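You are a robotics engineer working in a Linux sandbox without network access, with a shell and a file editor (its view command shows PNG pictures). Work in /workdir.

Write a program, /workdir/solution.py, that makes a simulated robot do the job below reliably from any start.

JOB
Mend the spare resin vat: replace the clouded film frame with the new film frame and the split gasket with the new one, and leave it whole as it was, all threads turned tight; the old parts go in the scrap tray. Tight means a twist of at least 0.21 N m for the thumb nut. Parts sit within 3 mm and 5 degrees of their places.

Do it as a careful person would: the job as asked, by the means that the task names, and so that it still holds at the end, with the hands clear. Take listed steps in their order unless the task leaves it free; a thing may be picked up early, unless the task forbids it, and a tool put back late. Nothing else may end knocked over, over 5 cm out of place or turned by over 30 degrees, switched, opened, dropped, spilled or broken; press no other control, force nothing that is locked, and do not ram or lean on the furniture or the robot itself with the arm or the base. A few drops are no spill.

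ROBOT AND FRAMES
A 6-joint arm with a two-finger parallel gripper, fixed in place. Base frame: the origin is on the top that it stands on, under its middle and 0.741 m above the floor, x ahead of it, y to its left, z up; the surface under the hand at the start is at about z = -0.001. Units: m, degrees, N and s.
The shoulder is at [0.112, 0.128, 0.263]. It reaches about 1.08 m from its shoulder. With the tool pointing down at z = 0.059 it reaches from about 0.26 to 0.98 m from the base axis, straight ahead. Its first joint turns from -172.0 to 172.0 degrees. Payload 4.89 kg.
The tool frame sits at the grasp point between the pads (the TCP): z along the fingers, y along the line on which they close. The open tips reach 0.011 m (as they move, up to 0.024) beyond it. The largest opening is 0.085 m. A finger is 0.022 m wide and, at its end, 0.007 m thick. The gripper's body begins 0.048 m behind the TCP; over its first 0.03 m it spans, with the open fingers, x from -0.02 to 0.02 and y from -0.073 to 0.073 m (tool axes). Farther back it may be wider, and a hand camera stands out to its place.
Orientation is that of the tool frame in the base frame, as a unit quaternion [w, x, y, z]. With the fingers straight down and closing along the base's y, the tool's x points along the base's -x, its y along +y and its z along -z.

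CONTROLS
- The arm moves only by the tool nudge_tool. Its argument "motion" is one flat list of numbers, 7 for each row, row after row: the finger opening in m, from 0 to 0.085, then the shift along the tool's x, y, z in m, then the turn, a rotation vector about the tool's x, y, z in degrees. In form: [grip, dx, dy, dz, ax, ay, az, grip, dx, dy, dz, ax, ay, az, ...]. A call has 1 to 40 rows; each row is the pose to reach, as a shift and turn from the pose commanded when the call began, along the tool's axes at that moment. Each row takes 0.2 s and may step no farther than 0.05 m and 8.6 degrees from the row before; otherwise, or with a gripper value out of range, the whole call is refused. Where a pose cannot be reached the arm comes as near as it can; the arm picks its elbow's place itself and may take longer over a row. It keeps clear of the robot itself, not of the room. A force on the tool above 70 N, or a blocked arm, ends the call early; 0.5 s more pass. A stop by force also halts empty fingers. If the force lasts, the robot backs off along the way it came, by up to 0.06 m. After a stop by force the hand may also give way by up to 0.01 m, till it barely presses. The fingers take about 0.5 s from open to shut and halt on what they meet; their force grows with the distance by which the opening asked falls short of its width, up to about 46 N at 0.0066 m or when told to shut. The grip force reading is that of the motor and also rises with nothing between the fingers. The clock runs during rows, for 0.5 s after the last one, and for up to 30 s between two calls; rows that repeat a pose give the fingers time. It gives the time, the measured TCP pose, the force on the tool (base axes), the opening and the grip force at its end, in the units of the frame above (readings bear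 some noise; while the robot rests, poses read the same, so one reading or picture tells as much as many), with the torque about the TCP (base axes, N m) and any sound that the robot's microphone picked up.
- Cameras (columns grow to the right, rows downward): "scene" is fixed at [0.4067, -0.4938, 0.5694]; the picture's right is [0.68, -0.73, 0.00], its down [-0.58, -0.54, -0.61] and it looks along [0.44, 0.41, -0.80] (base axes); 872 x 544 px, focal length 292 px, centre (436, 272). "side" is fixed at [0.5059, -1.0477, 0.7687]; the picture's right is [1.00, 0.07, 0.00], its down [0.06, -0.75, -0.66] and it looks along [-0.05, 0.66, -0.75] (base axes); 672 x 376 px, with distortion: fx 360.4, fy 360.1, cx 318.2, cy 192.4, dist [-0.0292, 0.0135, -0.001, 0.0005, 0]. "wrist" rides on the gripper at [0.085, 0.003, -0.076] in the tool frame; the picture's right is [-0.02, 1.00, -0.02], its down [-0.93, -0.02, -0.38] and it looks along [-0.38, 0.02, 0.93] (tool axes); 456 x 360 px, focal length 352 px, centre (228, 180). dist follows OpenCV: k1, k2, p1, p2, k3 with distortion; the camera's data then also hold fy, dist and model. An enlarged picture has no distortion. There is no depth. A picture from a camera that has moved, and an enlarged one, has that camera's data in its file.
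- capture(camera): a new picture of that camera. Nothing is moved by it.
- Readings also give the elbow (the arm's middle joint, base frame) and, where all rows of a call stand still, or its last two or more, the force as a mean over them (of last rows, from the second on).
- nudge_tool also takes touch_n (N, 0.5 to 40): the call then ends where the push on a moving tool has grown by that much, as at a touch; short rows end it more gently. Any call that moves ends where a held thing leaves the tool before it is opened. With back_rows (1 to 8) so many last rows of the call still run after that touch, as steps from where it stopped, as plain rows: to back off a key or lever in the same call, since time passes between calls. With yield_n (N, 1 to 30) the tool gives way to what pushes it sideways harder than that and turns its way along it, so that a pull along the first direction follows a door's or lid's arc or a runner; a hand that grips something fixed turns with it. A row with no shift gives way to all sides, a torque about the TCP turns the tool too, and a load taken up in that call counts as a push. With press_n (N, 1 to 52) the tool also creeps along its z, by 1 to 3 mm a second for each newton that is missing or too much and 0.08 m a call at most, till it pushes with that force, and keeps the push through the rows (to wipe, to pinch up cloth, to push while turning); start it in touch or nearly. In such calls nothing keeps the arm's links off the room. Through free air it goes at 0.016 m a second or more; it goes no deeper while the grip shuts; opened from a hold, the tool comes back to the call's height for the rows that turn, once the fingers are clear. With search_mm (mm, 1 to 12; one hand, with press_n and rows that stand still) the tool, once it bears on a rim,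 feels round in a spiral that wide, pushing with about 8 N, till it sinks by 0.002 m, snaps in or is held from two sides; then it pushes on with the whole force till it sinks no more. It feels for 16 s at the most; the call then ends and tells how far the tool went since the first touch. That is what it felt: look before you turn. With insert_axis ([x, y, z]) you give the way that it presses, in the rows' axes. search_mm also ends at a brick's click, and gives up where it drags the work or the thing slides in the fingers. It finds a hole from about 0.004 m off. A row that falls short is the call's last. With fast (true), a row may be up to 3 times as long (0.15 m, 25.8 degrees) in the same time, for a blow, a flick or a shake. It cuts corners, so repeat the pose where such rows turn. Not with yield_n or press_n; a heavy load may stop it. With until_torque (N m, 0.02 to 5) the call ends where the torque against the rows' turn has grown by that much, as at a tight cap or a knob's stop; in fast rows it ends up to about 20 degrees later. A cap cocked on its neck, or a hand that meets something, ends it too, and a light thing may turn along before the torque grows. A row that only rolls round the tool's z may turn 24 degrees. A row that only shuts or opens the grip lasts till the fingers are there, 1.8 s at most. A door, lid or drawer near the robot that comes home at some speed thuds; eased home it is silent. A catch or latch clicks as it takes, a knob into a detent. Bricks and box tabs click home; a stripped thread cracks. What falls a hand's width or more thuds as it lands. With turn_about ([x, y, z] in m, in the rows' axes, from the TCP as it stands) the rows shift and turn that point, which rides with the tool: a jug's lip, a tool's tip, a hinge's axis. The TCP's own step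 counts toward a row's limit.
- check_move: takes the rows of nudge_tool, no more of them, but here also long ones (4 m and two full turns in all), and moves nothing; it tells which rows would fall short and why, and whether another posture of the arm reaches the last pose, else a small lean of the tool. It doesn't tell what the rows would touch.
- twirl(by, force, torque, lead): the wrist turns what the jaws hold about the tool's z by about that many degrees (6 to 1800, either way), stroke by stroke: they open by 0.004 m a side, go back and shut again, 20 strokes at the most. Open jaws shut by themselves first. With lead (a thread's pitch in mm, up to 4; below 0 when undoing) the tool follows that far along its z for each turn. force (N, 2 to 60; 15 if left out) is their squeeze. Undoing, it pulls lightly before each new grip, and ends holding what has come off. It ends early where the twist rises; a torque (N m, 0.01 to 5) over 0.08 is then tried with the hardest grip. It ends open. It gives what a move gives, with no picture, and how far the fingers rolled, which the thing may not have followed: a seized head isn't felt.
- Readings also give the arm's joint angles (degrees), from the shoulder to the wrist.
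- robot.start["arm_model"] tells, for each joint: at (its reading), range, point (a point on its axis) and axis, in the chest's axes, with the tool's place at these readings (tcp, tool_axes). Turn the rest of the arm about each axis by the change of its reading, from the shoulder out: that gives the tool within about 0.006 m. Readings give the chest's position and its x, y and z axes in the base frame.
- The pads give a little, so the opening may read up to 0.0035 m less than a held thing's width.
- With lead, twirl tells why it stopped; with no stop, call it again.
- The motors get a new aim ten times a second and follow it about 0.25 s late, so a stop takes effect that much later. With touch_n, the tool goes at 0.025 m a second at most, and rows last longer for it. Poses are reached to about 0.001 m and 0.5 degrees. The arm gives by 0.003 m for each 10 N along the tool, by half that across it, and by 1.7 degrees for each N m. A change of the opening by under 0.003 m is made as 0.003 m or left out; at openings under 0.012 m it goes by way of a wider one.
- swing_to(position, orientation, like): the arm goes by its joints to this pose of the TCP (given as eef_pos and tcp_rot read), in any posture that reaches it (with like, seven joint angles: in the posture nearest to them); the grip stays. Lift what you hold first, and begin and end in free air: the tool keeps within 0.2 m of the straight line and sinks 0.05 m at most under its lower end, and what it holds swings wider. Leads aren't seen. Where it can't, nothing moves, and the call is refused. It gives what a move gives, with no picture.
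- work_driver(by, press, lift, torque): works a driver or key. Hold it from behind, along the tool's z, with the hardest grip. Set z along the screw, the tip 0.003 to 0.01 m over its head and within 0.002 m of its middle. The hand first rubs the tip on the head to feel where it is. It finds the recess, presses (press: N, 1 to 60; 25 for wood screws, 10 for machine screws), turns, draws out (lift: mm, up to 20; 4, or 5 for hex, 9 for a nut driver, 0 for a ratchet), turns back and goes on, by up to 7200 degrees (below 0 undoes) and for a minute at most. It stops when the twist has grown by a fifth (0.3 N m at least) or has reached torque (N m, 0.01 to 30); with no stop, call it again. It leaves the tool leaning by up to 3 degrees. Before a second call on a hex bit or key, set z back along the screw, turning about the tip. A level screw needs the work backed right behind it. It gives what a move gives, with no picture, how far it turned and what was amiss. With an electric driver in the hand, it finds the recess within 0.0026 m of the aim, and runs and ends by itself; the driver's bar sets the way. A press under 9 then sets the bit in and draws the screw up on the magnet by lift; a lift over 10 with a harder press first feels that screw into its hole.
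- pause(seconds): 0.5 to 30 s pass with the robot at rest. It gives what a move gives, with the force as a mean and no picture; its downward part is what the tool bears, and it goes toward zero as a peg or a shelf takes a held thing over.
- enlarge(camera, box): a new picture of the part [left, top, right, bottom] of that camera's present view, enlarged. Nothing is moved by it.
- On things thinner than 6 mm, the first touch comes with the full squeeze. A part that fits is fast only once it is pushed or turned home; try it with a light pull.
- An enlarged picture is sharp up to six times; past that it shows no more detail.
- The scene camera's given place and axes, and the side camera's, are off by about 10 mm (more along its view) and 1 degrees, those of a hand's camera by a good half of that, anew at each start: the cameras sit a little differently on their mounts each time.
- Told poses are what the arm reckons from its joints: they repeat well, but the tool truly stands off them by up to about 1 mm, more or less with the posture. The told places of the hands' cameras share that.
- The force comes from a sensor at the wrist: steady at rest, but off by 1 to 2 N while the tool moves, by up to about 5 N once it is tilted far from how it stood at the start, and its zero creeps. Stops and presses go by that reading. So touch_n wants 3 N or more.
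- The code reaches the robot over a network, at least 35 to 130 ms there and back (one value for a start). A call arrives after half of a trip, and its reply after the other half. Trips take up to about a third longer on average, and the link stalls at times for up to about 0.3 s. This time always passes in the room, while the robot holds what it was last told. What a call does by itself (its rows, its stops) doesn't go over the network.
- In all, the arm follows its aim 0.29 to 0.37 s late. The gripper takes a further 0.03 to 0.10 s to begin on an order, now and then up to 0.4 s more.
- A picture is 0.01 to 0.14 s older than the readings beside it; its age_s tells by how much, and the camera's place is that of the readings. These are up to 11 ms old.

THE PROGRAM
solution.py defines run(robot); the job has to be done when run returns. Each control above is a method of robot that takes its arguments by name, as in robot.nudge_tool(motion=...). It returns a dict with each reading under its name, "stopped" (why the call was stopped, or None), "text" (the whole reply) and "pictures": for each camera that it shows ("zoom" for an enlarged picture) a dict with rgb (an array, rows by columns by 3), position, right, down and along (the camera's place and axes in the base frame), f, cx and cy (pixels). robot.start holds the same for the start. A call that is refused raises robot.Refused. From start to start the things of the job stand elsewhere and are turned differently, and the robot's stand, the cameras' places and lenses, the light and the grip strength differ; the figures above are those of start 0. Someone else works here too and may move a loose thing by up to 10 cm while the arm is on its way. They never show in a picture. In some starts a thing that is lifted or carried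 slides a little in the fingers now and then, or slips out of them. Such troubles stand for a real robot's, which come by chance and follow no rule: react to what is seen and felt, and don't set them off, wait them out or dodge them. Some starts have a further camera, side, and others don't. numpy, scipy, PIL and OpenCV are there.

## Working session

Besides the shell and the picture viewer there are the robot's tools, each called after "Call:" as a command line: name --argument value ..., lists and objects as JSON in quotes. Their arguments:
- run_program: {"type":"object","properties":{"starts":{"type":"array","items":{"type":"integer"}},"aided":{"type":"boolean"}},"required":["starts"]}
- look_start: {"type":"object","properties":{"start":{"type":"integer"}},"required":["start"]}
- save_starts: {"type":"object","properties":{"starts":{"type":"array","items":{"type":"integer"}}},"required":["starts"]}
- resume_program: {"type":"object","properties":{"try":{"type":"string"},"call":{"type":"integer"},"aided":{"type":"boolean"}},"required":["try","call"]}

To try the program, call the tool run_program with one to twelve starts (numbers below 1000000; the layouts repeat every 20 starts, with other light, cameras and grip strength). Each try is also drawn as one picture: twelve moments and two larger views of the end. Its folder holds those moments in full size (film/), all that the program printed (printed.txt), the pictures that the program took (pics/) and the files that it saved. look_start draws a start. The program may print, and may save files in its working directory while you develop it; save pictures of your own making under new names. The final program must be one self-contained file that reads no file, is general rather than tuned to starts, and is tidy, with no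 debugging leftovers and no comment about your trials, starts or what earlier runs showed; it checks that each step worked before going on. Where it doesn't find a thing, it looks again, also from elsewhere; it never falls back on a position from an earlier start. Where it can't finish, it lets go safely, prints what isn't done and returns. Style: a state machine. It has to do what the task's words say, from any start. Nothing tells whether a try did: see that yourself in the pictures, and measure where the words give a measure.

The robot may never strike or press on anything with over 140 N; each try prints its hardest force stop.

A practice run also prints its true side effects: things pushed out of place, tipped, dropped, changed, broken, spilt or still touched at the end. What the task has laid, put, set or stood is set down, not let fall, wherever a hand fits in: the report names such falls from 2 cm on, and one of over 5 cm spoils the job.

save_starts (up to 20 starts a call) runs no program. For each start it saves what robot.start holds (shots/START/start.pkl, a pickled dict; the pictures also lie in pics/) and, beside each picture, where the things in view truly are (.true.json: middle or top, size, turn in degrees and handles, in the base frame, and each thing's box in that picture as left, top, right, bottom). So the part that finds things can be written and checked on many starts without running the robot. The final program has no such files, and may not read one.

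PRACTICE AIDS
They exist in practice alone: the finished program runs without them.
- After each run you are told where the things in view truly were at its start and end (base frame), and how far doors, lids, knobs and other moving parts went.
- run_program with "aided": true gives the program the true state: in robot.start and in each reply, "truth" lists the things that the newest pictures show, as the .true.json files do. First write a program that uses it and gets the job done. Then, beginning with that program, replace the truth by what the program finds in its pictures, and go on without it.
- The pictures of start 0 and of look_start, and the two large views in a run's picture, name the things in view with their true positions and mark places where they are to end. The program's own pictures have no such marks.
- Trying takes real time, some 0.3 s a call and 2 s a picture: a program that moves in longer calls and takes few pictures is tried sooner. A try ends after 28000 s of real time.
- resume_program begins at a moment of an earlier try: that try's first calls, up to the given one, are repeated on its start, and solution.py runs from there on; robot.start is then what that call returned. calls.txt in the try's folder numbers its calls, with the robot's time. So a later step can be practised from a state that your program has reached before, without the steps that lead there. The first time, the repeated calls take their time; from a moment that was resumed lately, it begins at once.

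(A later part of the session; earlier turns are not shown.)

```bash
cd /workdir && cat src/d_bench.py
```

```text
# ---------------------------------------------------------------------------- bench

@dataclass(eq=False)
class Part:
    """A part of the vat. The fingertips go to its hold and close along its y axis."""
    name: str
    shape: Shape
    seat: tuple
    hold: tuple
    thickness: float
    place: np.ndarray = None


OPEN_FINGER = lattice((-0.03, 0.022), (0.033, 0.09), (-0.03, 0.018))
MAP_CELL = 0.005


class Bench:
    """What is known about the table and the things on it, and the looking that tells it."""

    def __init__(self, robot, arm):
        self.robot, self.arm = robot, arm
        self.mount = inverse(arm.pose) @ View(robot.start["pictures"]["wrist"]).frame
        self.mount_error = np.eye(4)
        self.fixed_cameras = [name for name in ("scene", "side") if name in robot.start["pictures"]]
        self.scale, self.table = 1.02, 0.0
        self.carrier = Part("carrier", CARRIER, (0, 0, 0), (-0.045, 0.0495, 0.002), 0.022)
        self.old_frame = Part("clouded frame", OLD_FRAME, (0, 0, 0.01), (0, TAB_Y, 0.006), 0.005)
        self.new_frame = Part("new frame", NEW_FRAME, (0, 0, 0.01), (0, TAB_Y, 0.006), 0.005)
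        tab = (GASKET_TAB_X, TAB_Y, 0.006)
        self.old_gasket = Part("split gasket", OLD_GASKET, (0, 0, 0.013), tab, 0.005)
        self.new_gasket = Part("new gasket", NEW_GASKET, (0, 0, 0.013), tab, 0.005)
        self.body = Part("vat body", BODY, (0, 0, 0.016), (0, WALL_Y, 0.018), 0.0085)
        self.cover = Part("dust cover", COVER, (0, 0, 0.043), (0, 0, 0.0125), 0.014)
        self.nuts = [Part("thumb nut", NUT, (x, 0, 0.049), (0, 0, 0.005), 0.025) for x in (STUD_X, -STUD_X)]
        self.worn, self.spares = [self.old_frame, self.old_gasket], [self.new_frame, self.new_gasket]
        self.stack = [self.carrier, self.old_frame, self.old_gasket, self.body, *self.nuts, self.cover]
        self.parts = self.stack + self.spares
        self.leaflet = np.zeros((0, 3))
        self.tray, self.tray_size = None, np.ones(3)
        self.map = self.open_table = self.from_edge = None

    def seat(self, part, carrier=None):
        """Where a part belongs on the carrier."""
        return (self.carrier.place if carrier is None else carrier) @ pose(self.scale * np.array(part.seat))

    def set_vat(self, carrier):
        for part in self.stack:
            part.place = self.seat(part, carrier)

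    def settle_vat(self):
        """A vat with nothing under it stands flat on the table."""
        if not self.trapped():
            self.set_vat(self.flat(self.carrier.place))

    def flat(self, place):
        return level((*place[:2, 3], self.table), yaw_of(place))

    # -- taking pictures

    def picture(self):
        view = View(self.robot.capture(camera="wrist")["pictures"]["wrist"])
        view.frame = view.frame @ self.mount_error
        for side in (1, -1):
            view.hide(apply(self.arm.pose, OPEN_FINGER * (1, side, 1)))
        view.hide(self.leaflet)
        return view

    def aimed(self, tool, target, distance, aside=0.0):
        """The tool, shifted so that its camera has the target in view at this distance."""
        ahead = apply(tool @ self.mount, distance * np.array([aside, -0.1, 1]))
        return pose(target[:3, 3] - ahead) @ tool

    def look_at(self, target, distance, earlier=()):
        """A picture of a place, taken from elsewhere than the earlier ones."""
        options = []
        for lean, yaw in itertools.product((0, 15, -12, 28), (90, 270, 0, 180)):
            tool = yawed(yaw_of(target) + yaw) @ HAND_DOWN @ pose(turn=(0, lean, 0))
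            wanted = self.aimed(tool, target, distance)
            tool = within_reach(wanted)
            cost = (self.arm.strain(tool) + abs(lean) / 15 + 0.5 * (yaw % 180 == 0)
                    + 10 * apart(tool, wanted) / distance + abs(Posture(tool).roll - self.arm.roll) / 300
                    + 3 * sum(apart(tool @ self.mount, view.frame) < 0.12 for view in earlier))
            options.append((cost, tool))
        for _, tool in cheapest(options):
            way = self.arm.route(tool)
            if way:
                self.arm.opening = WIDE_OPEN
                self.arm.follow(way)
                return self.picture()
        raise Setback("there is no place to look from")

    def circle(self, target, stations):
        """Pictures of a place from those stations (roll, lean, distance, aside) that are free."""
        views = []
        for roll, lean, distance, aside in stations:
            tool = target
            for _ in range(3):
                tool = hanging(tool[:3, 3], roll) @ pose(turn=(0, lean, 0))
                tool = within_reach(self.aimed(tool, target, distance, aside))
            way = self.arm.gap(tool) > 0.025 and Posture(tool).possible and self.arm.route(tool)
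            if way:
                self.arm.follow(way)
                views.append(self.picture())
        return views

    def from_afar(self, shape, height):
        """Rough places of a shape in the fixed cameras, the likeliest first."""
        found = []
        for name in self.fixed_cameras:
            view = View(self.robot.capture(camera=name)["pictures"][name])
            found += spot(shape, self.scale, [view], np.array([0.1, 0, self.table + height]), 1.0)
        return [place for _, place in cheapest((-score, place) for score, place in found if score > 0.45)]

    # -- the first look round

    def sight_vat(self):
        """The rough place of the vat's cover, confirmed by the wrist camera."""
        ahead = np.degrees(np.arctan2(self.arm.pose[1, 3], self.arm.pose[0, 3]))
        sweep = [yawed(ahead + turn) @ pose((reach, 0, 0.04))
                 for turn in (0, 40, -40, 80, -80) for reach in (0.4, 0.75)]
        for guess in self.from_afar(COVER, 0.04)[:3] + sweep:
            try:
                found = spot(COVER, self.scale, [self.look_at(guess, 0.5)], guess[:3, 3], 0.3)
            except Setback:
                continue
            if found and found[0][0] > 0.65:
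                return found[0][1]
        raise Setback("the vat is not to be seen")

    def calibrate(self, views):
        """Fit the cover, the parts' size and the wrist camera's true seat to the views."""
        place, scale, error, support = fit(COVER, self.scale, self.cover.place, views,
                                           ("height", "tilt", "scale", "mount"), COARSE)
        if support < 0.7:
            raise Setback("the views of the vat do not agree")
        for view in views:
            view.frame = view.frame @ error
        self.scale, self.mount_error = scale[0], self.mount_error @ error
        self.set_vat(place @ pose(-self.scale * np.array(self.cover.seat)))

    def survey(self):
        cover = self.sight_vat()
        reach = np.clip(apart(cover, pose(SHOULDER)), 0.45, 0.7)
        above = SHOULDER * (1, 1, 0) + reach * outward(cover) + 0.45 * UP
        rolls = np.arange(-165, 166, 30)[::1 if self.arm.roll < 0 else -1]
        views = []
        for roll in rolls:
            self.arm.travel(hanging(above, roll))
            views.append(self.picture())
        found = spot(COVER, self.scale, views, cover[:3, 3], 0.15)
        if not found:
            raise Setback("the vat is gone")
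        self.cover.place = cover = found[0][1]
        views += self.circle(cover, [(roll, lean, 0.46, aside) for roll, lean in ((rolls[-1], 0), (0, 12))
                                     for aside in (0.38, -0.38)])
        self.calibrate(views)
        self.table = self.carrier.place[2, 3]
        marks = triangulate(views)
        marks = marks[(np.abs(marks[:, 2] - self.table - 0.16) < 0.13)
                      & (np.linalg.norm((marks - cover[:3, 3])[:, :2], axis=1) > 0.15)]
        self.leaflet = leaning_card(marks, self.table, cover[:3, 3])
        self.arm.obstacles = cKDTree(np.vstack([STAND.data, self.leaflet]))
        for view in views:
            view.hide(self.leaflet)
        views += self.circle(cover, [(90, 28, 0.23, 0), (75, 0, 0.23, 0), (-90, 28, 0.23, 0), (-105, 0, 0.23, 0)])
        self.calibrate(views)
        for view in views:
            self.hide(view, self.stack)
        for part in self.spares:
            part.place = fit(part.shape, self.scale, self.sight(part.shape, views), views, ("height",))[0]
        heights = [part.place[2, 3] for part in (self.carrier, *self.spares)]
        self.table = min(np.median(heights), min(heights) + 0.0005)
        for part in self.spares:
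            part.place = self.same_way(self.flat(part.place), self.carrier.place)
        self.settle_vat()
        self.tray = self.sight(TRAY, views)
        if not self.match_tray(views):
            self.find_tray()
        self.map_table(views, np.append(above[:2], self.table))

    def sight(self, shape, views):
        """The rough place of a thing that lies on the table."""
        found = spot(shape, self.scale, views, self.flat(self.carrier.place)[:3, 3], 0.6)
        places = [place for score, place in found if score > 0.25] or self.from_afar(shape, 0)
        if not places:
            raise Setback(f"the {shape.colour} thing is not to be seen")
        return places[0]

    def map_table(self, views, centre):
        """Map how far each spot is from the table's edge and from whatever is not a part."""
        self.map = grid(centre, 0.6, MAP_CELL)
        paleness, seen = [overhead(views, self.map, colour)[0] for colour in ("pale", "any")]
        slope = np.stack(np.gradient(paleness)[::-1], axis=2) * ndimage.minimum_filter(seen, 5)[..., None]
        edges = []
        for yaw in range(360):
            outward = yawed(yaw)[:2, 0]
            out = (self.map - self.carrier.place[:3, 3])[..., :2] @ outward
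            steps, cuts = np.histogram(out, np.arange(0.04, 0.5, 0.01), weights=slope @ outward)
            edges.append((steps.min(), cuts[steps.argmin()] - out))
        self.from_edge = cheapest(edges)[0][1]
        free = (paleness > 0.62) | (self.room_from(self.parts, self.map) < 0.025)
        free = ndimage.binary_closing(free, iterations=3) & (self.from_edge > 0.005) & (self.tray_depth(self.map) < 0)
        self.open_table = MAP_CELL * ndimage.distance_transform_edt(free)

    # -- keeping track

    def hide(self, view, parts):
        for part in parts:
            for solid in part.shape.solids:
                view.hide(apply(part.place, self.scale * Shape("", [solid]).points))

    @staticmethod
    def same_way(place, like):
        """The pose of a part that looks alike both ways round, turned as nearly as it can be like another."""
        return place @ yawed(180 * (abs(wrap(yaw_of(place) - yaw_of(like))) > 90))

    def match(self, part, views, radius, heights, free=()):
        """The best place of a part in the views near where it was, or None."""
        def a_twin(place):
            return any(apart(place, other.place) < 0.02 for other in self.parts if other is not part and (
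                other.shape is part.shape or other not in self.stack and part.shape.colour == "grey"))
        guesses = [(-score, guess) for z in heights
                   for score, guess in spot(part.shape, self.scale, views, np.append(part.place[:2, 3], z), radius)
                   if score > 0.3 and not a_twin(guess)]
        starts = [part.place]
        for _, guess in cheapest(guesses)[:4]:
            guess = self.same_way(guess, part.place)
            if not free:
                guess = pose(guess[:3, 3] - part.place[:3, 3]) @ part.place @ yawed(
                    0 if part.shape.round else yaw_of(guess) - yaw_of(part.place))
            shifts = (0, 0.007, -0.007) if part is self.body else [0]
            starts += [guess @ pose(shift) for shift in lattice(shifts, shifts, [0])]
        fits = [fit(part.shape, self.scale, start, views, free) for start in starts]
        found = cheapest((-support, place) for place, _, _, support in fits if support > 0.45 and not a_twin(place))
        return found[0][1] if guesses and found else None

    def views_of(self, part, *distances):
        views = []
        for distance in distances:
            views.append(self.look_at(raised(part.place, part.shape.face), distance, views))
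            if part in self.spares:
                self.hide(views[-1], self.stack)
            if part is self.body:
                self.hide(views[-1], self.nuts)
        return views

    def find(self, part):
        """Bring a part's place up to date. Where it isn't as expected, look farther and from elsewhere."""
        expected, near = part.place, 0.22 if part.shape.round else 0.28
        views = self.views_of(part, near, near)
        aslant = tilt_of(expected) > 0.5 or part in self.stack and self.trapped()
        place = self.search(part, views, 0.03) if aslant else self.match(part, views, 0.03, [expected[2, 3]])
        if place is not None and apart(place, expected) < 0.004:
            part.place = place
            return
        for distances, radius in (((0.42, 0.42), 0.16), ((0.55, 0.55, 0.55), 0.45)):
            place = self.search(part, self.views_of(part, *distances), radius)
            if place is not None:
                part.place = place
                place = self.search(part, self.views_of(part, near, near), 0.03)
            part.place = expected if place is None else place
            if place is not None:
                return
        raise Setback(f"the {part.name} is not to be seen")

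    def search(self, part, views, radius):
        """Like match, for a part that may lie aslant or on top of something."""
        place = self.match(part, views, radius, self.table + np.array([0, 0.016, 0.033, 0.05]), ("height", "tilt"))
        for z in (self.table, self.table + self.scale * part.seat[2]):
            if place is not None and abs(place[2, 3] - z) < 0.0025 and tilt_of(place) < 2 + 6 * part.shape.round:
                return level((*place[:2, 3], z), yaw_of(place))
        return place

    def find_vat(self, spares=()):
        """Find the vat by its topmost big part, and then the spares that may have moved with it."""
        top = [part for part in self.stack if part not in self.nuts][-1]
        self.find(top)
        rigid = top is self.carrier or any(nut in self.stack for nut in self.nuts)
        if self.off_seat(top) > 0.0025 and (rigid or abs((top.place - self.seat(top))[2, 3]) < 0.003):
            self.set_vat(top.place @ pose(-self.scale * np.array(top.seat)))
            self.settle_vat()
        for part in spares:
            self.find(part)

    def off_seat(self, part):
        """How far the worse end of a part is from where it belongs."""
        seat = self.seat(part)
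        ends = lattice([0] if part.shape.round else (STUD_X, -STUD_X), [0], [0])
        return np.linalg.norm(apply(self.same_way(part.place, seat), ends) - apply(seat, ends), axis=1).max()

    def match_tray(self, views):
        """Fit the tray's place and size to the views. Returns whether that worked."""
        for _, guess in spot(TRAY, 1.0, views, self.tray[:3, 3], 0.25)[:1]:
            place, size, _, support = fit(TRAY, 1.0, guess, views, ("sides",), COARSE)
            if support > 0.55:
                self.tray, self.tray_size = place, size
                return True
        return False

    def find_tray(self):
        views = []
        for _ in range(4):
            views.append(self.look_at(self.tray @ yawed(90), 0.48, views))
            if len(views) > 1 and self.match_tray(views):
                return
        raise Setback("the scrap tray is not to be seen")

    # -- room on the table

    def room_from(self, parts, points):
        """How far points lie outside the footprints of the parts."""
        return -self.scale * np.max([
            part.shape.depth(apply(inverse(self.flat(part.place)), points)[..., :2] / self.scale, False)
            for part in parts], axis=0)

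    def room(self, parts, points):
        """How much bare table there is round a grid of points, given the parts that lie there."""
        cells = (points - self.map[0, 0]) / MAP_CELL
        return np.minimum(sample(self.open_table, cells), self.room_from(parts, points))

    def overlaps_vat(self, part):
        return self.room_from([self.carrier], apply(part.place, self.scale * part.shape.points)).min() < 0.001

    def tray_depth(self, points):
        """How far points lie inside the tray's rim."""
        return TRAY.depth((apply(inverse(self.tray), points) / self.tray_size)[..., :2])

    def tray_margin(self, part, place):
        return self.tray_depth(apply(place, self.scale * part.shape.points)).min()

    def in_tray(self, part):
        self.find_tray()
        return self.tray_margin(part, part.place) > 0.003

    def vat_cocked(self):
        """Whether one of the vat's feet is higher than a plate under it would put it."""
        return apply(self.carrier.place, self.scale * FEET)[:, 2].max() > self.table + 1.5 * PLATE_THICKNESS

    def trapped(self):
        """The spare parts that reach under the vat."""
        return [part for part in self.spares if self.overlaps_vat(part)]

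    def check_room(self, place):
        """Look at a spot that should be bare, and take whatever has come there off the map."""
        view = self.look_at(place, 0.42)
        self.hide(view, self.parts)
        strays = ndimage.binary_opening(overhead([view], self.map, "gaudy")[0] > 0.5, np.ones((3, 3)))
        self.open_table = MAP_CELL * ndimage.distance_transform_edt((self.open_table > 0) & ~strays)

    def free_places(self, part, others, margin, turns):
        """Places on the table for a part, as (cost, pose): near, little turned and roomy is best."""
        room = self.room(others, self.map)
        distance = np.linalg.norm(self.map - self.flat(self.carrier.place)[:3, 3], axis=2)
        reach = np.linalg.norm((self.map - SHOULDER)[..., :2], axis=2)
        patch = grid(np.zeros(3), self.scale * np.linalg.norm(part.shape.half), MAP_CELL)
        options = []
        for turn in {*turns, *(-turn for turn in turns)}:
            yaw = yaw_of(part.place) + turn
            footprint = part.shape.depth(apply(yawed(-yaw), patch)[..., :2] / self.scale, False) > 0
            gap = cv2.erode(room, np.uint8(footprint))
            cost = (10 * distance + abs(turn) / 60 + np.interp(gap, (0, 0.008, margin), (8, 100 * margin - 0.8, 0))
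                    + np.interp(reach, (0.2, 0.38, 0.84, 0.92, 1.1), (11, 0, 0, 5, 40))
                    + np.interp(self.from_edge, (0, 0.2), (5 if part.shape.round else 2, 0)))
            cost[gap < 0.002] = np.inf
            best = np.isfinite(cost) & (cost == ndimage.minimum_filter(cost, 7))
            options += [(cost[at], level(self.map[at], yaw)) for at in zip(*np.nonzero(best))]
        return cheapest(options)[:20]
```

```bash
cd /workdir && cat src/c_vision.py; cat build.py; cat devsrc/wrap.py
```

```text
# ---------------------------------------------------------------------------- shapes

@dataclass
class Solid:
    """An upright box, or a disc if it has one half size only, with an optional window."""
    half: tuple
    heights: tuple
    centre: tuple = (0, 0)
    window: tuple = ()

    def depth(self, xy, hollow=True):
        """How far points lie inside the outline; negative outside."""
        xy = xy - np.array(self.centre)

        def inside(half):
            if len(half) == 1:
                return half[0] - np.linalg.norm(xy, axis=-1)
            return np.min(np.array(half) - np.abs(xy), axis=-1)
        return np.minimum(inside(self.half), -inside(self.window) if self.window and hollow else np.inf)

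    def outline(self):
        """Rows of x, y and the outward normal along the outline."""
        rows = []
        for half, sign in ((self.half, 1), (self.window, -1)):
            if len(half) == 1:
                for angle in np.radians(np.arange(0, 360, 12 if half[0] > 0.006 else 45)):
                    normal = np.array([np.cos(angle), np.sin(angle)])
                    rows.append((*(normal * half[0] + self.centre), *(sign * normal)))
            elif half:
                for normal in SIDES:
                    along = normal[::-1] * half
                    count = min(24, int(np.linalg.norm(along) / 0.002))
                    for t in (2 * np.arange(count) + 1 - count) / (count + 0.5):
                        rows.append((*(normal * half + t * along + self.centre), *(sign * normal)))
        return np.array(rows)


@dataclass
class Shape:
    """A thing at its nominal size, with its origin in the middle of its underside."""
    colour: str
    solids: list

    def __post_init__(self):
        rows = np.vstack([np.insert(solid.outline(), 2, z, axis=1)
                          for solid in self.solids for z in solid.heights])
        self.points = rows[:, :3]
        self.normals = np.insert(rows[:, 3:], 2, 0, axis=1)
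        self.half = np.abs(self.points[:, :2]).max(axis=0)
        self.height = self.points[:, 2].max()
        self.face = self.solids[0].heights[1]
        self.round = len(self.solids[0].half) == 1

    def depth(self, xy, hollow=True):
        return np.max([solid.depth(xy, hollow) for solid in self.solids], axis=0)

    def edges(self, eye):
        """The edge points that stand out when seen from a point, and their normals."""
        beside = self.points + 0.00005 * self.normals
        slope = (eye - beside)[:, :2] / (eye - beside)[:, 2:]
        seen = np.ones(len(beside), bool)
        for solid in self.solids:
            rise = np.linspace(*solid.heights, 7)[:, None, None] - beside[:, 2:]
            seen &= np.all(solid.depth(beside[:, :2] + rise * slope) < 0, axis=0)
        if self.colour == "black":
            seen |= (beside[:, 2] == self.face) & (self.depth(beside[:, :2]) < 0)
        return self.points[seen], self.normals[seen]


PLATE_HALF, WINDOW_HALF, PLATE_THICKNESS = (0.1017, 0.0517), (0.0618, 0.0378), 0.003
TAB_Y, TAB_HEIGHT, GASKET_TAB_X = 0.056, 0.021, 0.039
STUD_X, STUD_TOP, CARRIER_TOP, BODY_HEIGHT, WALL_Y = 0.089, 0.061, 0.01, 0.033, 0.0415
FEET = np.array([(x, y, 0) for x in (0.095, -0.095) for y in (0.049, -0.049)])


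def plate(colour, tab_x):
    tabs = [Solid((0.014, 0.0025), (0, TAB_HEIGHT), (side * tab_x, side * TAB_Y)) for side in (1, -1)]
    return Shape(colour, [Solid(PLATE_HALF, (0, PLATE_THICKNESS), window=WINDOW_HALF)] + tabs)


NEW_FRAME, OLD_FRAME = plate("blue", 0), plate("grey", 0)
NEW_GASKET, OLD_GASKET = plate("red", GASKET_TAB_X), plate("brown", GASKET_TAB_X)
COVER = Shape("red", [Solid((0.0693, 0.0452), (0.006, 0.009)), Solid((0.019, 0.007), (0.009, 0.026))])
NUT = Shape("yellow", [Solid((0.013,), (0.006, 0.018))])
BODY = Shape("black", [Solid((0.0698, 0.0458), (0, BODY_HEIGHT), window=WINDOW_HALF)]
             + [Solid((0.0163, 0.0125), (0, BODY_HEIGHT), (side * 0.0852, 0)) for side in (1, -1)])
CARRIER = Shape("grey", [Solid((0.1055, 0.0605), (0.004, CARRIER_TOP), window=(0.063, 0.0385))]
                + [Solid((0.003,), (CARRIER_TOP, STUD_TOP), (side * STUD_X, 0)) for side in (1, -1)])
TRAY = Shape("green", [Solid((0.128, 0.157), (0, 0.029))])
LEAFLET_WIDTH, LEAFLET_HEIGHT, LEAFLET_SLOPE = 0.42, 0.29, 0.55


# ---------------------------------------------------------------------------- vision

CONTRAST = {"red": (1, -1, 0), "yellow": (0.3, 0.7, -1), "blue": (-1, 0, 1),
            "brown": (-0.2, -0.3, -0.5), "grey": (-0.33, -0.34, -0.33)}
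COARSE, FINE = (24, 16, 10, 6, 3, 2), (10, 6, 3, 2)


class View:
    """A picture, balanced so that the table top is white, with the pose of its camera."""

    def __init__(self, picture):
        self.lens = np.array([[picture["f"], 0, picture["cx"] - 0.5],
                              [0, picture.get("fy", picture["f"]), picture["cy"] - 0.5], [0, 0, 1]])
        self.frame = np.eye(4)
        self.frame[:3] = np.array([picture[key] for key in ("right", "down", "along", "position")]).T
        rgb = np.asarray(picture["rgb"], np.float32)
        if picture.get("dist") is not None:
            rgb = cv2.undistort(rgb, self.lens, np.asarray(picture["dist"], float))
        paleness = rgb.min(axis=2)
        pale = paleness >= 0.8 * np.percentile(paleness, 93)
        self.rgb = rgb / np.maximum(np.median(rgb[pale], axis=0), 1)
        self.valid = np.ones(paleness.shape, np.float32)

    def project(self, points, frame=None):
        rays = apply(inverse(self.frame if frame is None else frame), points) @ self.lens.T
        return np.where(rays[..., 2:] > 0.01, rays[..., :2] / np.maximum(rays[..., 2:], 0.01), -1e4)

    def hide(self, points):
        """Disregard the part of the picture that these points span."""
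        pixels = self.project(points)
        pixels = np.round(pixels[np.abs(pixels).max(axis=1) < 1e4]).astype(np.int32)
        if len(pixels):
            cv2.fillConvexPoly(self.valid, cv2.convexHull(pixels), 0)

    def contrast(self, colour):
        if colour == "black":
            return -0.3 * np.log(self.rgb[..., 0] + 0.1)
        if colour == "green":
            return 0.3 * cv2.GaussianBlur(self.mask(colour), (0, 0), 0.7)
        return self.rgb @ np.array(CONTRAST[colour], np.float32)

    def mask(self, colour):
        r, g, b = np.moveaxis(cv2.GaussianBlur(self.rgb, (0, 0), 0.7), 2, 0)
        high, low = np.maximum(r, np.maximum(g, b)), np.minimum(r, np.minimum(g, b))
        return self.valid * {
            "red": lambda: (r - g > 0.22) & (r > 1.35 * g) | (r - g > 0.13) & (low > 0.7),
            "yellow": lambda: (g - b > 0.25) & (g > 1.5 * b) & (r > 0.95 * g) & (r < 1.5 * g),
            "blue": lambda: np.clip((b - r - 0.15) / 0.2, 0, 1),
            "green": lambda: ndimage.binary_fill_holes((g - r > 0.05) & (g - b > 0.06) & (g > 1.2 * low)),
            "brown": lambda: np.clip(3 - 4 * low, 0, 1) * (high - low < 0.45) * (g < r + 0.02),
            "black": lambda: np.clip(np.log(0.65 / (high + 0.01)) / 1.2, 0, 1),
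            "pale": lambda: low,
            "gaudy": lambda: high - low > 0.22,
            "any": lambda: 1}[colour]()


def sample(image, pixels):
    pixels = pixels.astype(np.float32)
    return cv2.remap(image, pixels[..., 0], pixels[..., 1], cv2.INTER_LINEAR)


def grid(centre, radius, cell):
    """A level square of points round a centre; rows run along y and columns along x."""
    steps = cell * np.arange(-int(radius / cell), int(radius / cell) + 1)
    return np.stack(np.meshgrid(steps, steps, [0.0]), axis=-1)[:, :, 0] + centre


def edge_field(image, knee):
    """Two layers that hold the direction of each edge, whichever side is the brighter."""
    dy, dx = np.gradient(cv2.GaussianBlur(image, (0, 0), 0.7))
    power = dx * dx + dy * dy + knee ** 2
    return [(dx * dx - dy * dy) / power, 2 * dx * dy / power]


def overhead(views, places, colour):
    """Layers that tell what the views show at these places."""
    total, count = 0, 1e-3
    for view in views:
        pixels = view.project(places)
        valid = sample(view.valid, pixels)
        if colour == "grey":
            valid = cv2.erode(valid, np.ones((7, 7)))
            layers = edge_field(sample(view.contrast(colour), pixels), 0.02)
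        else:
            layers = [sample(view.mask(colour), pixels)]
        total, count = total + valid * np.array(layers), count + valid
    return total / count


def spot(shape, scale, views, centre, radius):
    """Likely level poses of a shape at the centre's height: (score, pose), the best first."""
    cell = 0.002 if shape.round or shape.colour == "grey" else 0.004
    places = grid(centre, radius + scale * shape.half.max(), cell)
    layers = overhead(views, places + UP * scale * shape.face, shape.colour)
    patch = grid(np.zeros(3), scale * np.linalg.norm(shape.half) + 0.025, cell)
    yaws = [0] if shape.round else np.arange(0, 180, 2 if shape.colour == "grey" else 4)
    best, best_yaw = np.zeros(places.shape[:2]), np.zeros(places.shape[:2])
    for yaw in yaws:
        depth = shape.depth(apply(yawed(-yaw), patch)[..., :2] / scale)
        inside = np.clip(0.5 + depth / cell, 0, 1)
        if shape.colour == "grey":
            kernels = edge_field(inside, 0.15)
            kernels = np.array(kernels) / np.hypot(*kernels).sum()
        else:
            border = (depth < -0.004) & (depth > -0.02)
            kernels = [inside / inside.sum() - border / border.sum()]
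        score = sum(cv2.filter2D(layer, -1, kernel.astype(np.float32), borderType=0)
                    for layer, kernel in zip(layers, kernels))
        best_yaw[score > best] = yaw
        best = np.maximum(best, score)
    peaks = (best > 0.15) & (best == ndimage.maximum_filter(best, int(2 * shape.half.min() / cell)))
    peaks &= np.abs(places - centre).max(axis=2) <= radius
    found = [(best[at], level(places[at], best_yaw[at])) for at in zip(*np.nonzero(peaks))]
    return sorted(found, key=lambda candidate: -candidate[0])[:4]


def match_edges(shape, scale, frame, view, camera, reach):
    """Pair the shape's edge points with the best edge within reach pixels across the outline."""
    points, normals = shape.edges(apply(inverse(frame), camera[:3, 3]) / scale)

    def pixel(offset):
        return view.project(apply(frame, scale * (points + 0.001 * offset)), camera)
    at = pixel(0)
    along = unit(pixel(np.cross(UP, normals)) - at + 1e-9)
    across = along[:, ::-1] * (-1, 1)
    steps = np.arange(-reach - 1.5, reach + 1.6, 0.5)
    track = at[:, None] + steps[:, None] * across[:, None]
    image = view.contrast(shape.colour)
    profile = np.mean([sample(image, track + k * along[:, None]) for k in (-2, -1, 0, 1, 2)], axis=0)
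    fall = profile[:, :-4] + profile[:, 1:-3] - profile[:, 3:-1] - profile[:, 4:]
    steps = steps[2:-2]
    if shape.colour == "grey":
        fall = np.abs(fall)
    before, middle, after = fall[:, :-2], fall[:, 1:-1], fall[:, 2:]
    merit = middle * (middle >= before) * (middle >= after) / (1 + (steps[1:-1] / reach) ** 2)
    pick = np.arange(len(at)), merit.argmax(axis=1)
    bend = np.maximum(2 * middle[pick] - before[pick] - after[pick], 1e-6)
    offset = steps[1:-1][pick[1]] + 0.25 * (after[pick] - before[pick]) / bend
    shown = sample(view.valid, track).min(axis=1) > 0.99
    good = shown & (merit[pick] > 0.07)
    return points[good], (at + offset[:, None] * across)[good], across[good], shown


def fit(shape, scale, frame, views, free=(), reaches=FINE):
    """Pull a shape's outline onto the edges in the views.

    Its level place and yaw always move; free may add "height", "tilt", "scale", "sides" for
    length and width apart, and "mount" for the error in the cameras' pose. Returns the pose, the
    scale along each axis, that error, and the share of the outline which lies on edges.
    """
    tilt, mount = 5 * ("tilt" in free), "mount" in free
    spread = np.array([0.02, 0.02, 0.01 * ("height" in free), tilt, tilt, 10 * (not shape.round),
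                       0.05 * ("scale" in free)] + [0.006 * mount] * 3 + [0.8 * mount] * 3
                      + [0.1 * ("sides" in free)] * 2 + [0])

    def unpack(state):
        change = state * spread
        return (pose(change[:3]) @ frame @ pose(turn=change[3:6]),
                scale + change[6] + change[13:], pose(change[7:10], change[10:13]))

    def misses(state):
        place, size, error = unpack(state)
        return np.concatenate([
            np.sum((view.project(apply(place, size * points), view.frame @ error) - edges) * across, 1)
            for view, (points, edges, across, _) in zip(views, matches)])

    state, active = np.zeros(len(spread)), np.eye(len(spread))[spread > 0]
    for reach in reaches:
        place, size, error = unpack(state)
        matches = [match_edges(shape, size, place, view, view.frame @ error, reach) for view in views]
        for tolerance in (reach, reach / 2, reach / 4, reach / 4):
            miss = misses(state)
            slope = np.array([(misses(state + 1e-4 * axis) - miss) / 1e-4 for axis in active])
            weighted = slope / (1 + (miss / tolerance) ** 2)
            state -= active.T @ np.linalg.solve(weighted @ slope.T + np.eye(len(active)),
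                                                weighted @ miss + active @ state)
    shown = np.concatenate([match[3] for match in matches])
    support = np.sum(np.abs(misses(state)) < 1.2) / max(shown.sum(), 0.5 * len(shown) / len(views))
    return (*unpack(state), support)


def triangulate(views):
    """The places of small marks that two of the views share."""
    marks, places = [], [np.zeros((0, 3))]
    for view in views:
        grey = np.clip(200 * view.rgb.mean(axis=2), 0, 255).astype(np.uint8)
        keys, looks = cv2.SIFT_create(contrastThreshold=0.03).detectAndCompute(grey, np.uint8(view.valid))
        if len(keys) > 5:
            marks.append((view, np.array([key.pt for key in keys]), looks))
    for (one, spots, looks), (other, other_spots, other_looks) in itertools.combinations(marks, 2):
        pairs = cv2.BFMatcher(crossCheck=True).match(looks, other_looks)
        a, b = spots[[p.queryIdx for p in pairs]], other_spots[[p.trainIdx for p in pairs]]
        found = cv2.triangulatePoints(*[v.lens @ inverse(v.frame)[:3] for v in (one, other)], a.T, b.T)
        found = (found[:3] / found[3]).T
        miss = np.linalg.norm([one.project(found) - a, other.project(found) - b], axis=2).max(axis=0)
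        places.append(found[(miss < 1) & [p.distance < 250 for p in pairs]])
    return np.vstack(places)


def leaning_card(points, table, viewer):
    """Points all over the leaflet, a card that leans away from the viewer, from marks on it."""
    count, card = 15, np.zeros((0, 3))
    for yaw in range(0, 360, 2):
        frame = level((*viewer[:2], table), yaw)
        along, away, height = apply(inverse(frame), points).T
        foot = away - LEAFLET_SLOPE * height
        near = (np.abs(foot - np.arange(0.08, 0.6, 0.004)[:, None]) < 0.008)
        on = near[near.sum(axis=1).argmax()]
        if on.sum() > count:
            count, (left, right) = on.sum(), np.percentile(along[on], (2, 98))
            unseen = np.clip(LEAFLET_WIDTH - (right - left), 0.03, 0.15)
            card = lattice(np.arange(left - unseen, right + unseen, 0.01), [np.median(foot[on])],
                           np.arange(0, LEAFLET_HEIGHT, 0.01))
            card = apply(frame, card + card[:, 2:] * (0, LEAFLET_SLOPE, 0))
    return card
"""build.py final | build.py [stop=N] [resume=runs/X/state_N.pkl] [extra=file]"""
import sys,glob,base64,zlib
a=dict(x.split('=') for x in sys.argv[1:] if '=' in x)
s=''.join(open(f).read() for f in sorted(glob.glob('/workdir/src/*.py')))
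if 'final' not in sys.argv:
    r=a.get('resume'); n=int(r.split('_')[-1][:-4]) if r else 0
    s+=f"\n\nSTOP={a.get('stop',0)}; CALL0={n}; CHEAT={a.get('cheat',0)}\nRESUME={base64.b64encode(open(r,'rb').read()) if r else None!r}\n"
    s+=open(a['extra']).read() if 'extra' in a else "def EXTRA(job): job.run()\n"
    s+=open('/workdir/devsrc/wrap.py').read()
open('/workdir/solution.py','w').write(s); compile(s,'solution.py','exec'); print(len(s.split('\n')),'lines')


# ===== development wrapper (not part of the final program)
import pickle, base64, time, traceback, io
np.set_printoptions(suppress=True, precision=4, linewidth=200)
_L = open('log.txt', 'w', buffering=1); _T = {}; _S = {'n': CALL0, 'clock': 0}
def log(*a): print(f"[{_S['n']} {_S['clock']:.0f}s]", *a, file=_L)
def _p(f): return None if f is None else f"({f[0,3]*1000:.1f},{f[1,3]*1000:.1f},{f[2,3]*1000:.1f} y{yaw_of(f):.1f} t{min(tilt_of(f),180-tilt_of(f)):.1f})"
class Spy:
    def __init__(s, r): s._r = r; s.start = r.start; s.Refused = r.Refused
    def __getattr__(s, k):
        f = getattr(s._r, k)
        def g(**kw):
            _S['n'] += 1
            try: r = f(**kw)
            except s._r.Refused as e: log('REFUSED', k, e); raise
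            _S['clock'] = r.get('clock', _S['clock'])
            if r.get('truth') and k == 'capture':
                for n in {t['name'] for t in r['truth']}: _T[n] = [t for t in r['truth'] if t['name'] == n]
            if k in ('nudge_tool', 'pause'):
                o = {a: b for a, b in kw.items() if a not in ('motion', 'insert_axis')}
                extra = [l for l in r['text'].split('\n') if l.split(':')[0] not in ('clock','eef_pos','tcp_rot','contact_force','mean force','wrist_torque','width','grip_force','joint angles','elbow','chest position','chest axes') and not l.startswith(('stopped', 'joints allow'))]
                log('    .', k[0], len(kw.get('motion', ())) // 7, o or '', r['eef_pos'], 'j6', r['joint angles'][-1], 'F', r.get('mean force', r['contact_force']), 'T', r['wrist_torque'], 'w', r['width'], (r['stopped'] or '')[:70], ' '.join(extra)[:200])
            if k == 'check_move' and r.get('would fall short'): log('    short', str(r['would fall short'])[:160])
            return r
        return g
_N = {'carrier': 'vat carrier', 'clouded frame': 'clouded film frame', 'new frame': 'new film frame'}
def _err(b, part):
    ts = [t for t in _T.get(_N.get(part.name, part.name), []) if 'centre' in t]
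    if not ts: return ''
    c = apply(part.place, (0, 0, b.scale * part.shape.height / 2)); t = min(ts, key=lambda t: np.linalg.norm(c - t['centre']))
    return f"ERR {((c - t['centre']) * 1000).round(1)} yaw {wrap(yaw_of(part.place) - t['yaw'], 180):.1f} truetilt {t['tilt']}"
def _hook(cls, name, after=None, before=None):
    f = getattr(cls, name) if isinstance(cls, type) else globals()[name]
    def g(*a, **k):
        if before: before(*a)
        try: r = f(*a, **k)
        except Setback as e:
            if cls is Job: log('SETBACK', name, e); _S.setdefault('sb', []).append(f"{_S['n']}:{str(e)[:50]}")
            raise
        if after: after(r, *a)
        return r
    g.__name__ = name
    if isinstance(cls, type): setattr(cls, name, g)
    else: globals()[name] = g
_CL = {c.__name__: c for c in (Job, Arm, Bench, Hand, Part, Shape, Solid, View)}
_SH = {k: v for k, v in list(globals().items()) if isinstance(v, Shape)}
class _P(pickle.Pickler):
    def persistent_id(s, o):
        if isinstance(o, Spy): return 'robot'
        if isinstance(o, type) and _CL.get(o.__name__) is o: return o.__name__
        if isinstance(o, Shape): return [k for k, v in _SH.items() if v is o][0]
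def _state(job, *a):
    log('STATE', job.states[job.state][0]); _P(open(f"state_{_S['n']}.pkl", 'wb')).dump(job)
for _n in ('survey', 'take_off', 'free_vat', 'scrap', 'put_on', 'screw_on', 'return_vat', 'inspect'):
    if hasattr(Job, _n): _hook(Job, _n, before=_state)
_hook(Job, 'recover', before=lambda *a: log('RECOVER'))
_hook(Bench, 'find', lambda r, b, p: log(' found', p.name, _p(p.place), _err(b, p)))
_hook(Bench, 'find_tray', lambda r, b: log(' tray', _p(b.tray), _T.get('scrap tray')))
_hook(Bench, 'survey', lambda r, b: log(' survey s', round(b.scale, 4), 'table', round(b.table, 4), 'E', _p(b.mount_error), 'leaflet', len(b.leaflet) and b.leaflet.mean(0), [(t['centre'], t['size']) for t in _T.get('leaflet', [])], [(t['size'], t['foot_top_z']) for t in _T.get('new gasket', [])], *[f"\n      {p.name} {_p(p.place)} {_err(b, p)}" for p in (b.carrier, b.cover, *b.spares)]))
_hook(Hand, 'plan', lambda r, h, p, *a: log(' plan', p.name, 'grip', _p(r[0]), 'goal', _p(r[1]), 'strain', [round(h.arm.strain(x @ r[0]), 2) for x in (p.place, r[1])]))
_hook(Hand, 'lower', lambda r, h, g: log(' lowered', h.held.name, round(r * 1000, 1)))
_hook(Hand, 'swing', lambda r, h: log(' swing', r))
_hook(None, 'fit', lambda r, sh, s, f, vs, *a: log('   fit', sh.colour, len(vs), _p(r[0]), 'scale', r[1][:2], 'sup', round(r[3], 2)))
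_hook(None, 'spot', lambda r, sh, *a: log('   spot', sh.colour, [(round(float(x), 2), _p(f)) for x, f in r[:2]]))
_match = Bench.match
def _m(b, part, views, radius, heights, free=()):
    r = _match(b, part, views, radius, heights, free)
    ts = [t for t in _T.get(_N.get(part.name, part.name), []) if 'centre' in t]
    c = apply(part.place, (0, 0, b.scale * part.shape.height / 2)); t = min(ts, key=lambda t: np.linalg.norm(c - t['centre'])) if ts else None
    pickle.dump(dict(i=b.parts.index(part), places=[p.place for p in b.parts], stack=[b.parts.index(p) for p in b.stack], scale=b.scale, table=b.table, radius=radius, heights=heights, free=free, truth=t,
        views=[(v.rgb.astype(np.float16), v.valid.astype(np.uint8), v.frame, v.lens) for v in views]), open(f"case_{_S['n']}.pkl", 'wb'))
    if CHEAT and t and not free and np.linalg.norm(c - t['centre']) < 0.02 and (r is None or np.linalg.norm((apply(r, (0, 0, b.scale * part.shape.height / 2)) - t['centre'])[:2]) > 0.004):
        log('CHEAT', part.name); _S.setdefault('sb', []).append(f"{_S['n']}:CHEAT {part.name}")
        return pose((t['centre'] - c) * [1, 1, 0]) @ part.place @ yawed(0 if part.shape.round else wrap(t['yaw'] - yaw_of(part.place), 180))
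    return r
Bench.match = _m
def run(robot):
    spy = Spy(robot)
    class U(pickle.Unpickler):
        def persistent_load(s, k): return spy if k == 'robot' else _CL.get(k) or _SH[k]
    try:
        job = U(io.BytesIO(base64.b64decode(RESUME))).load() if RESUME else Job(spy)
        if STOP: job.states = job.states[:STOP]
        EXTRA(job)
    except Exception:
        log(traceback.format_exc()); print(traceback.format_exc()[-400:])
    print(_S.get('sb', ''))
```

```bash
cd /workdir && python3 build.py
```

```text
1604 lines
```

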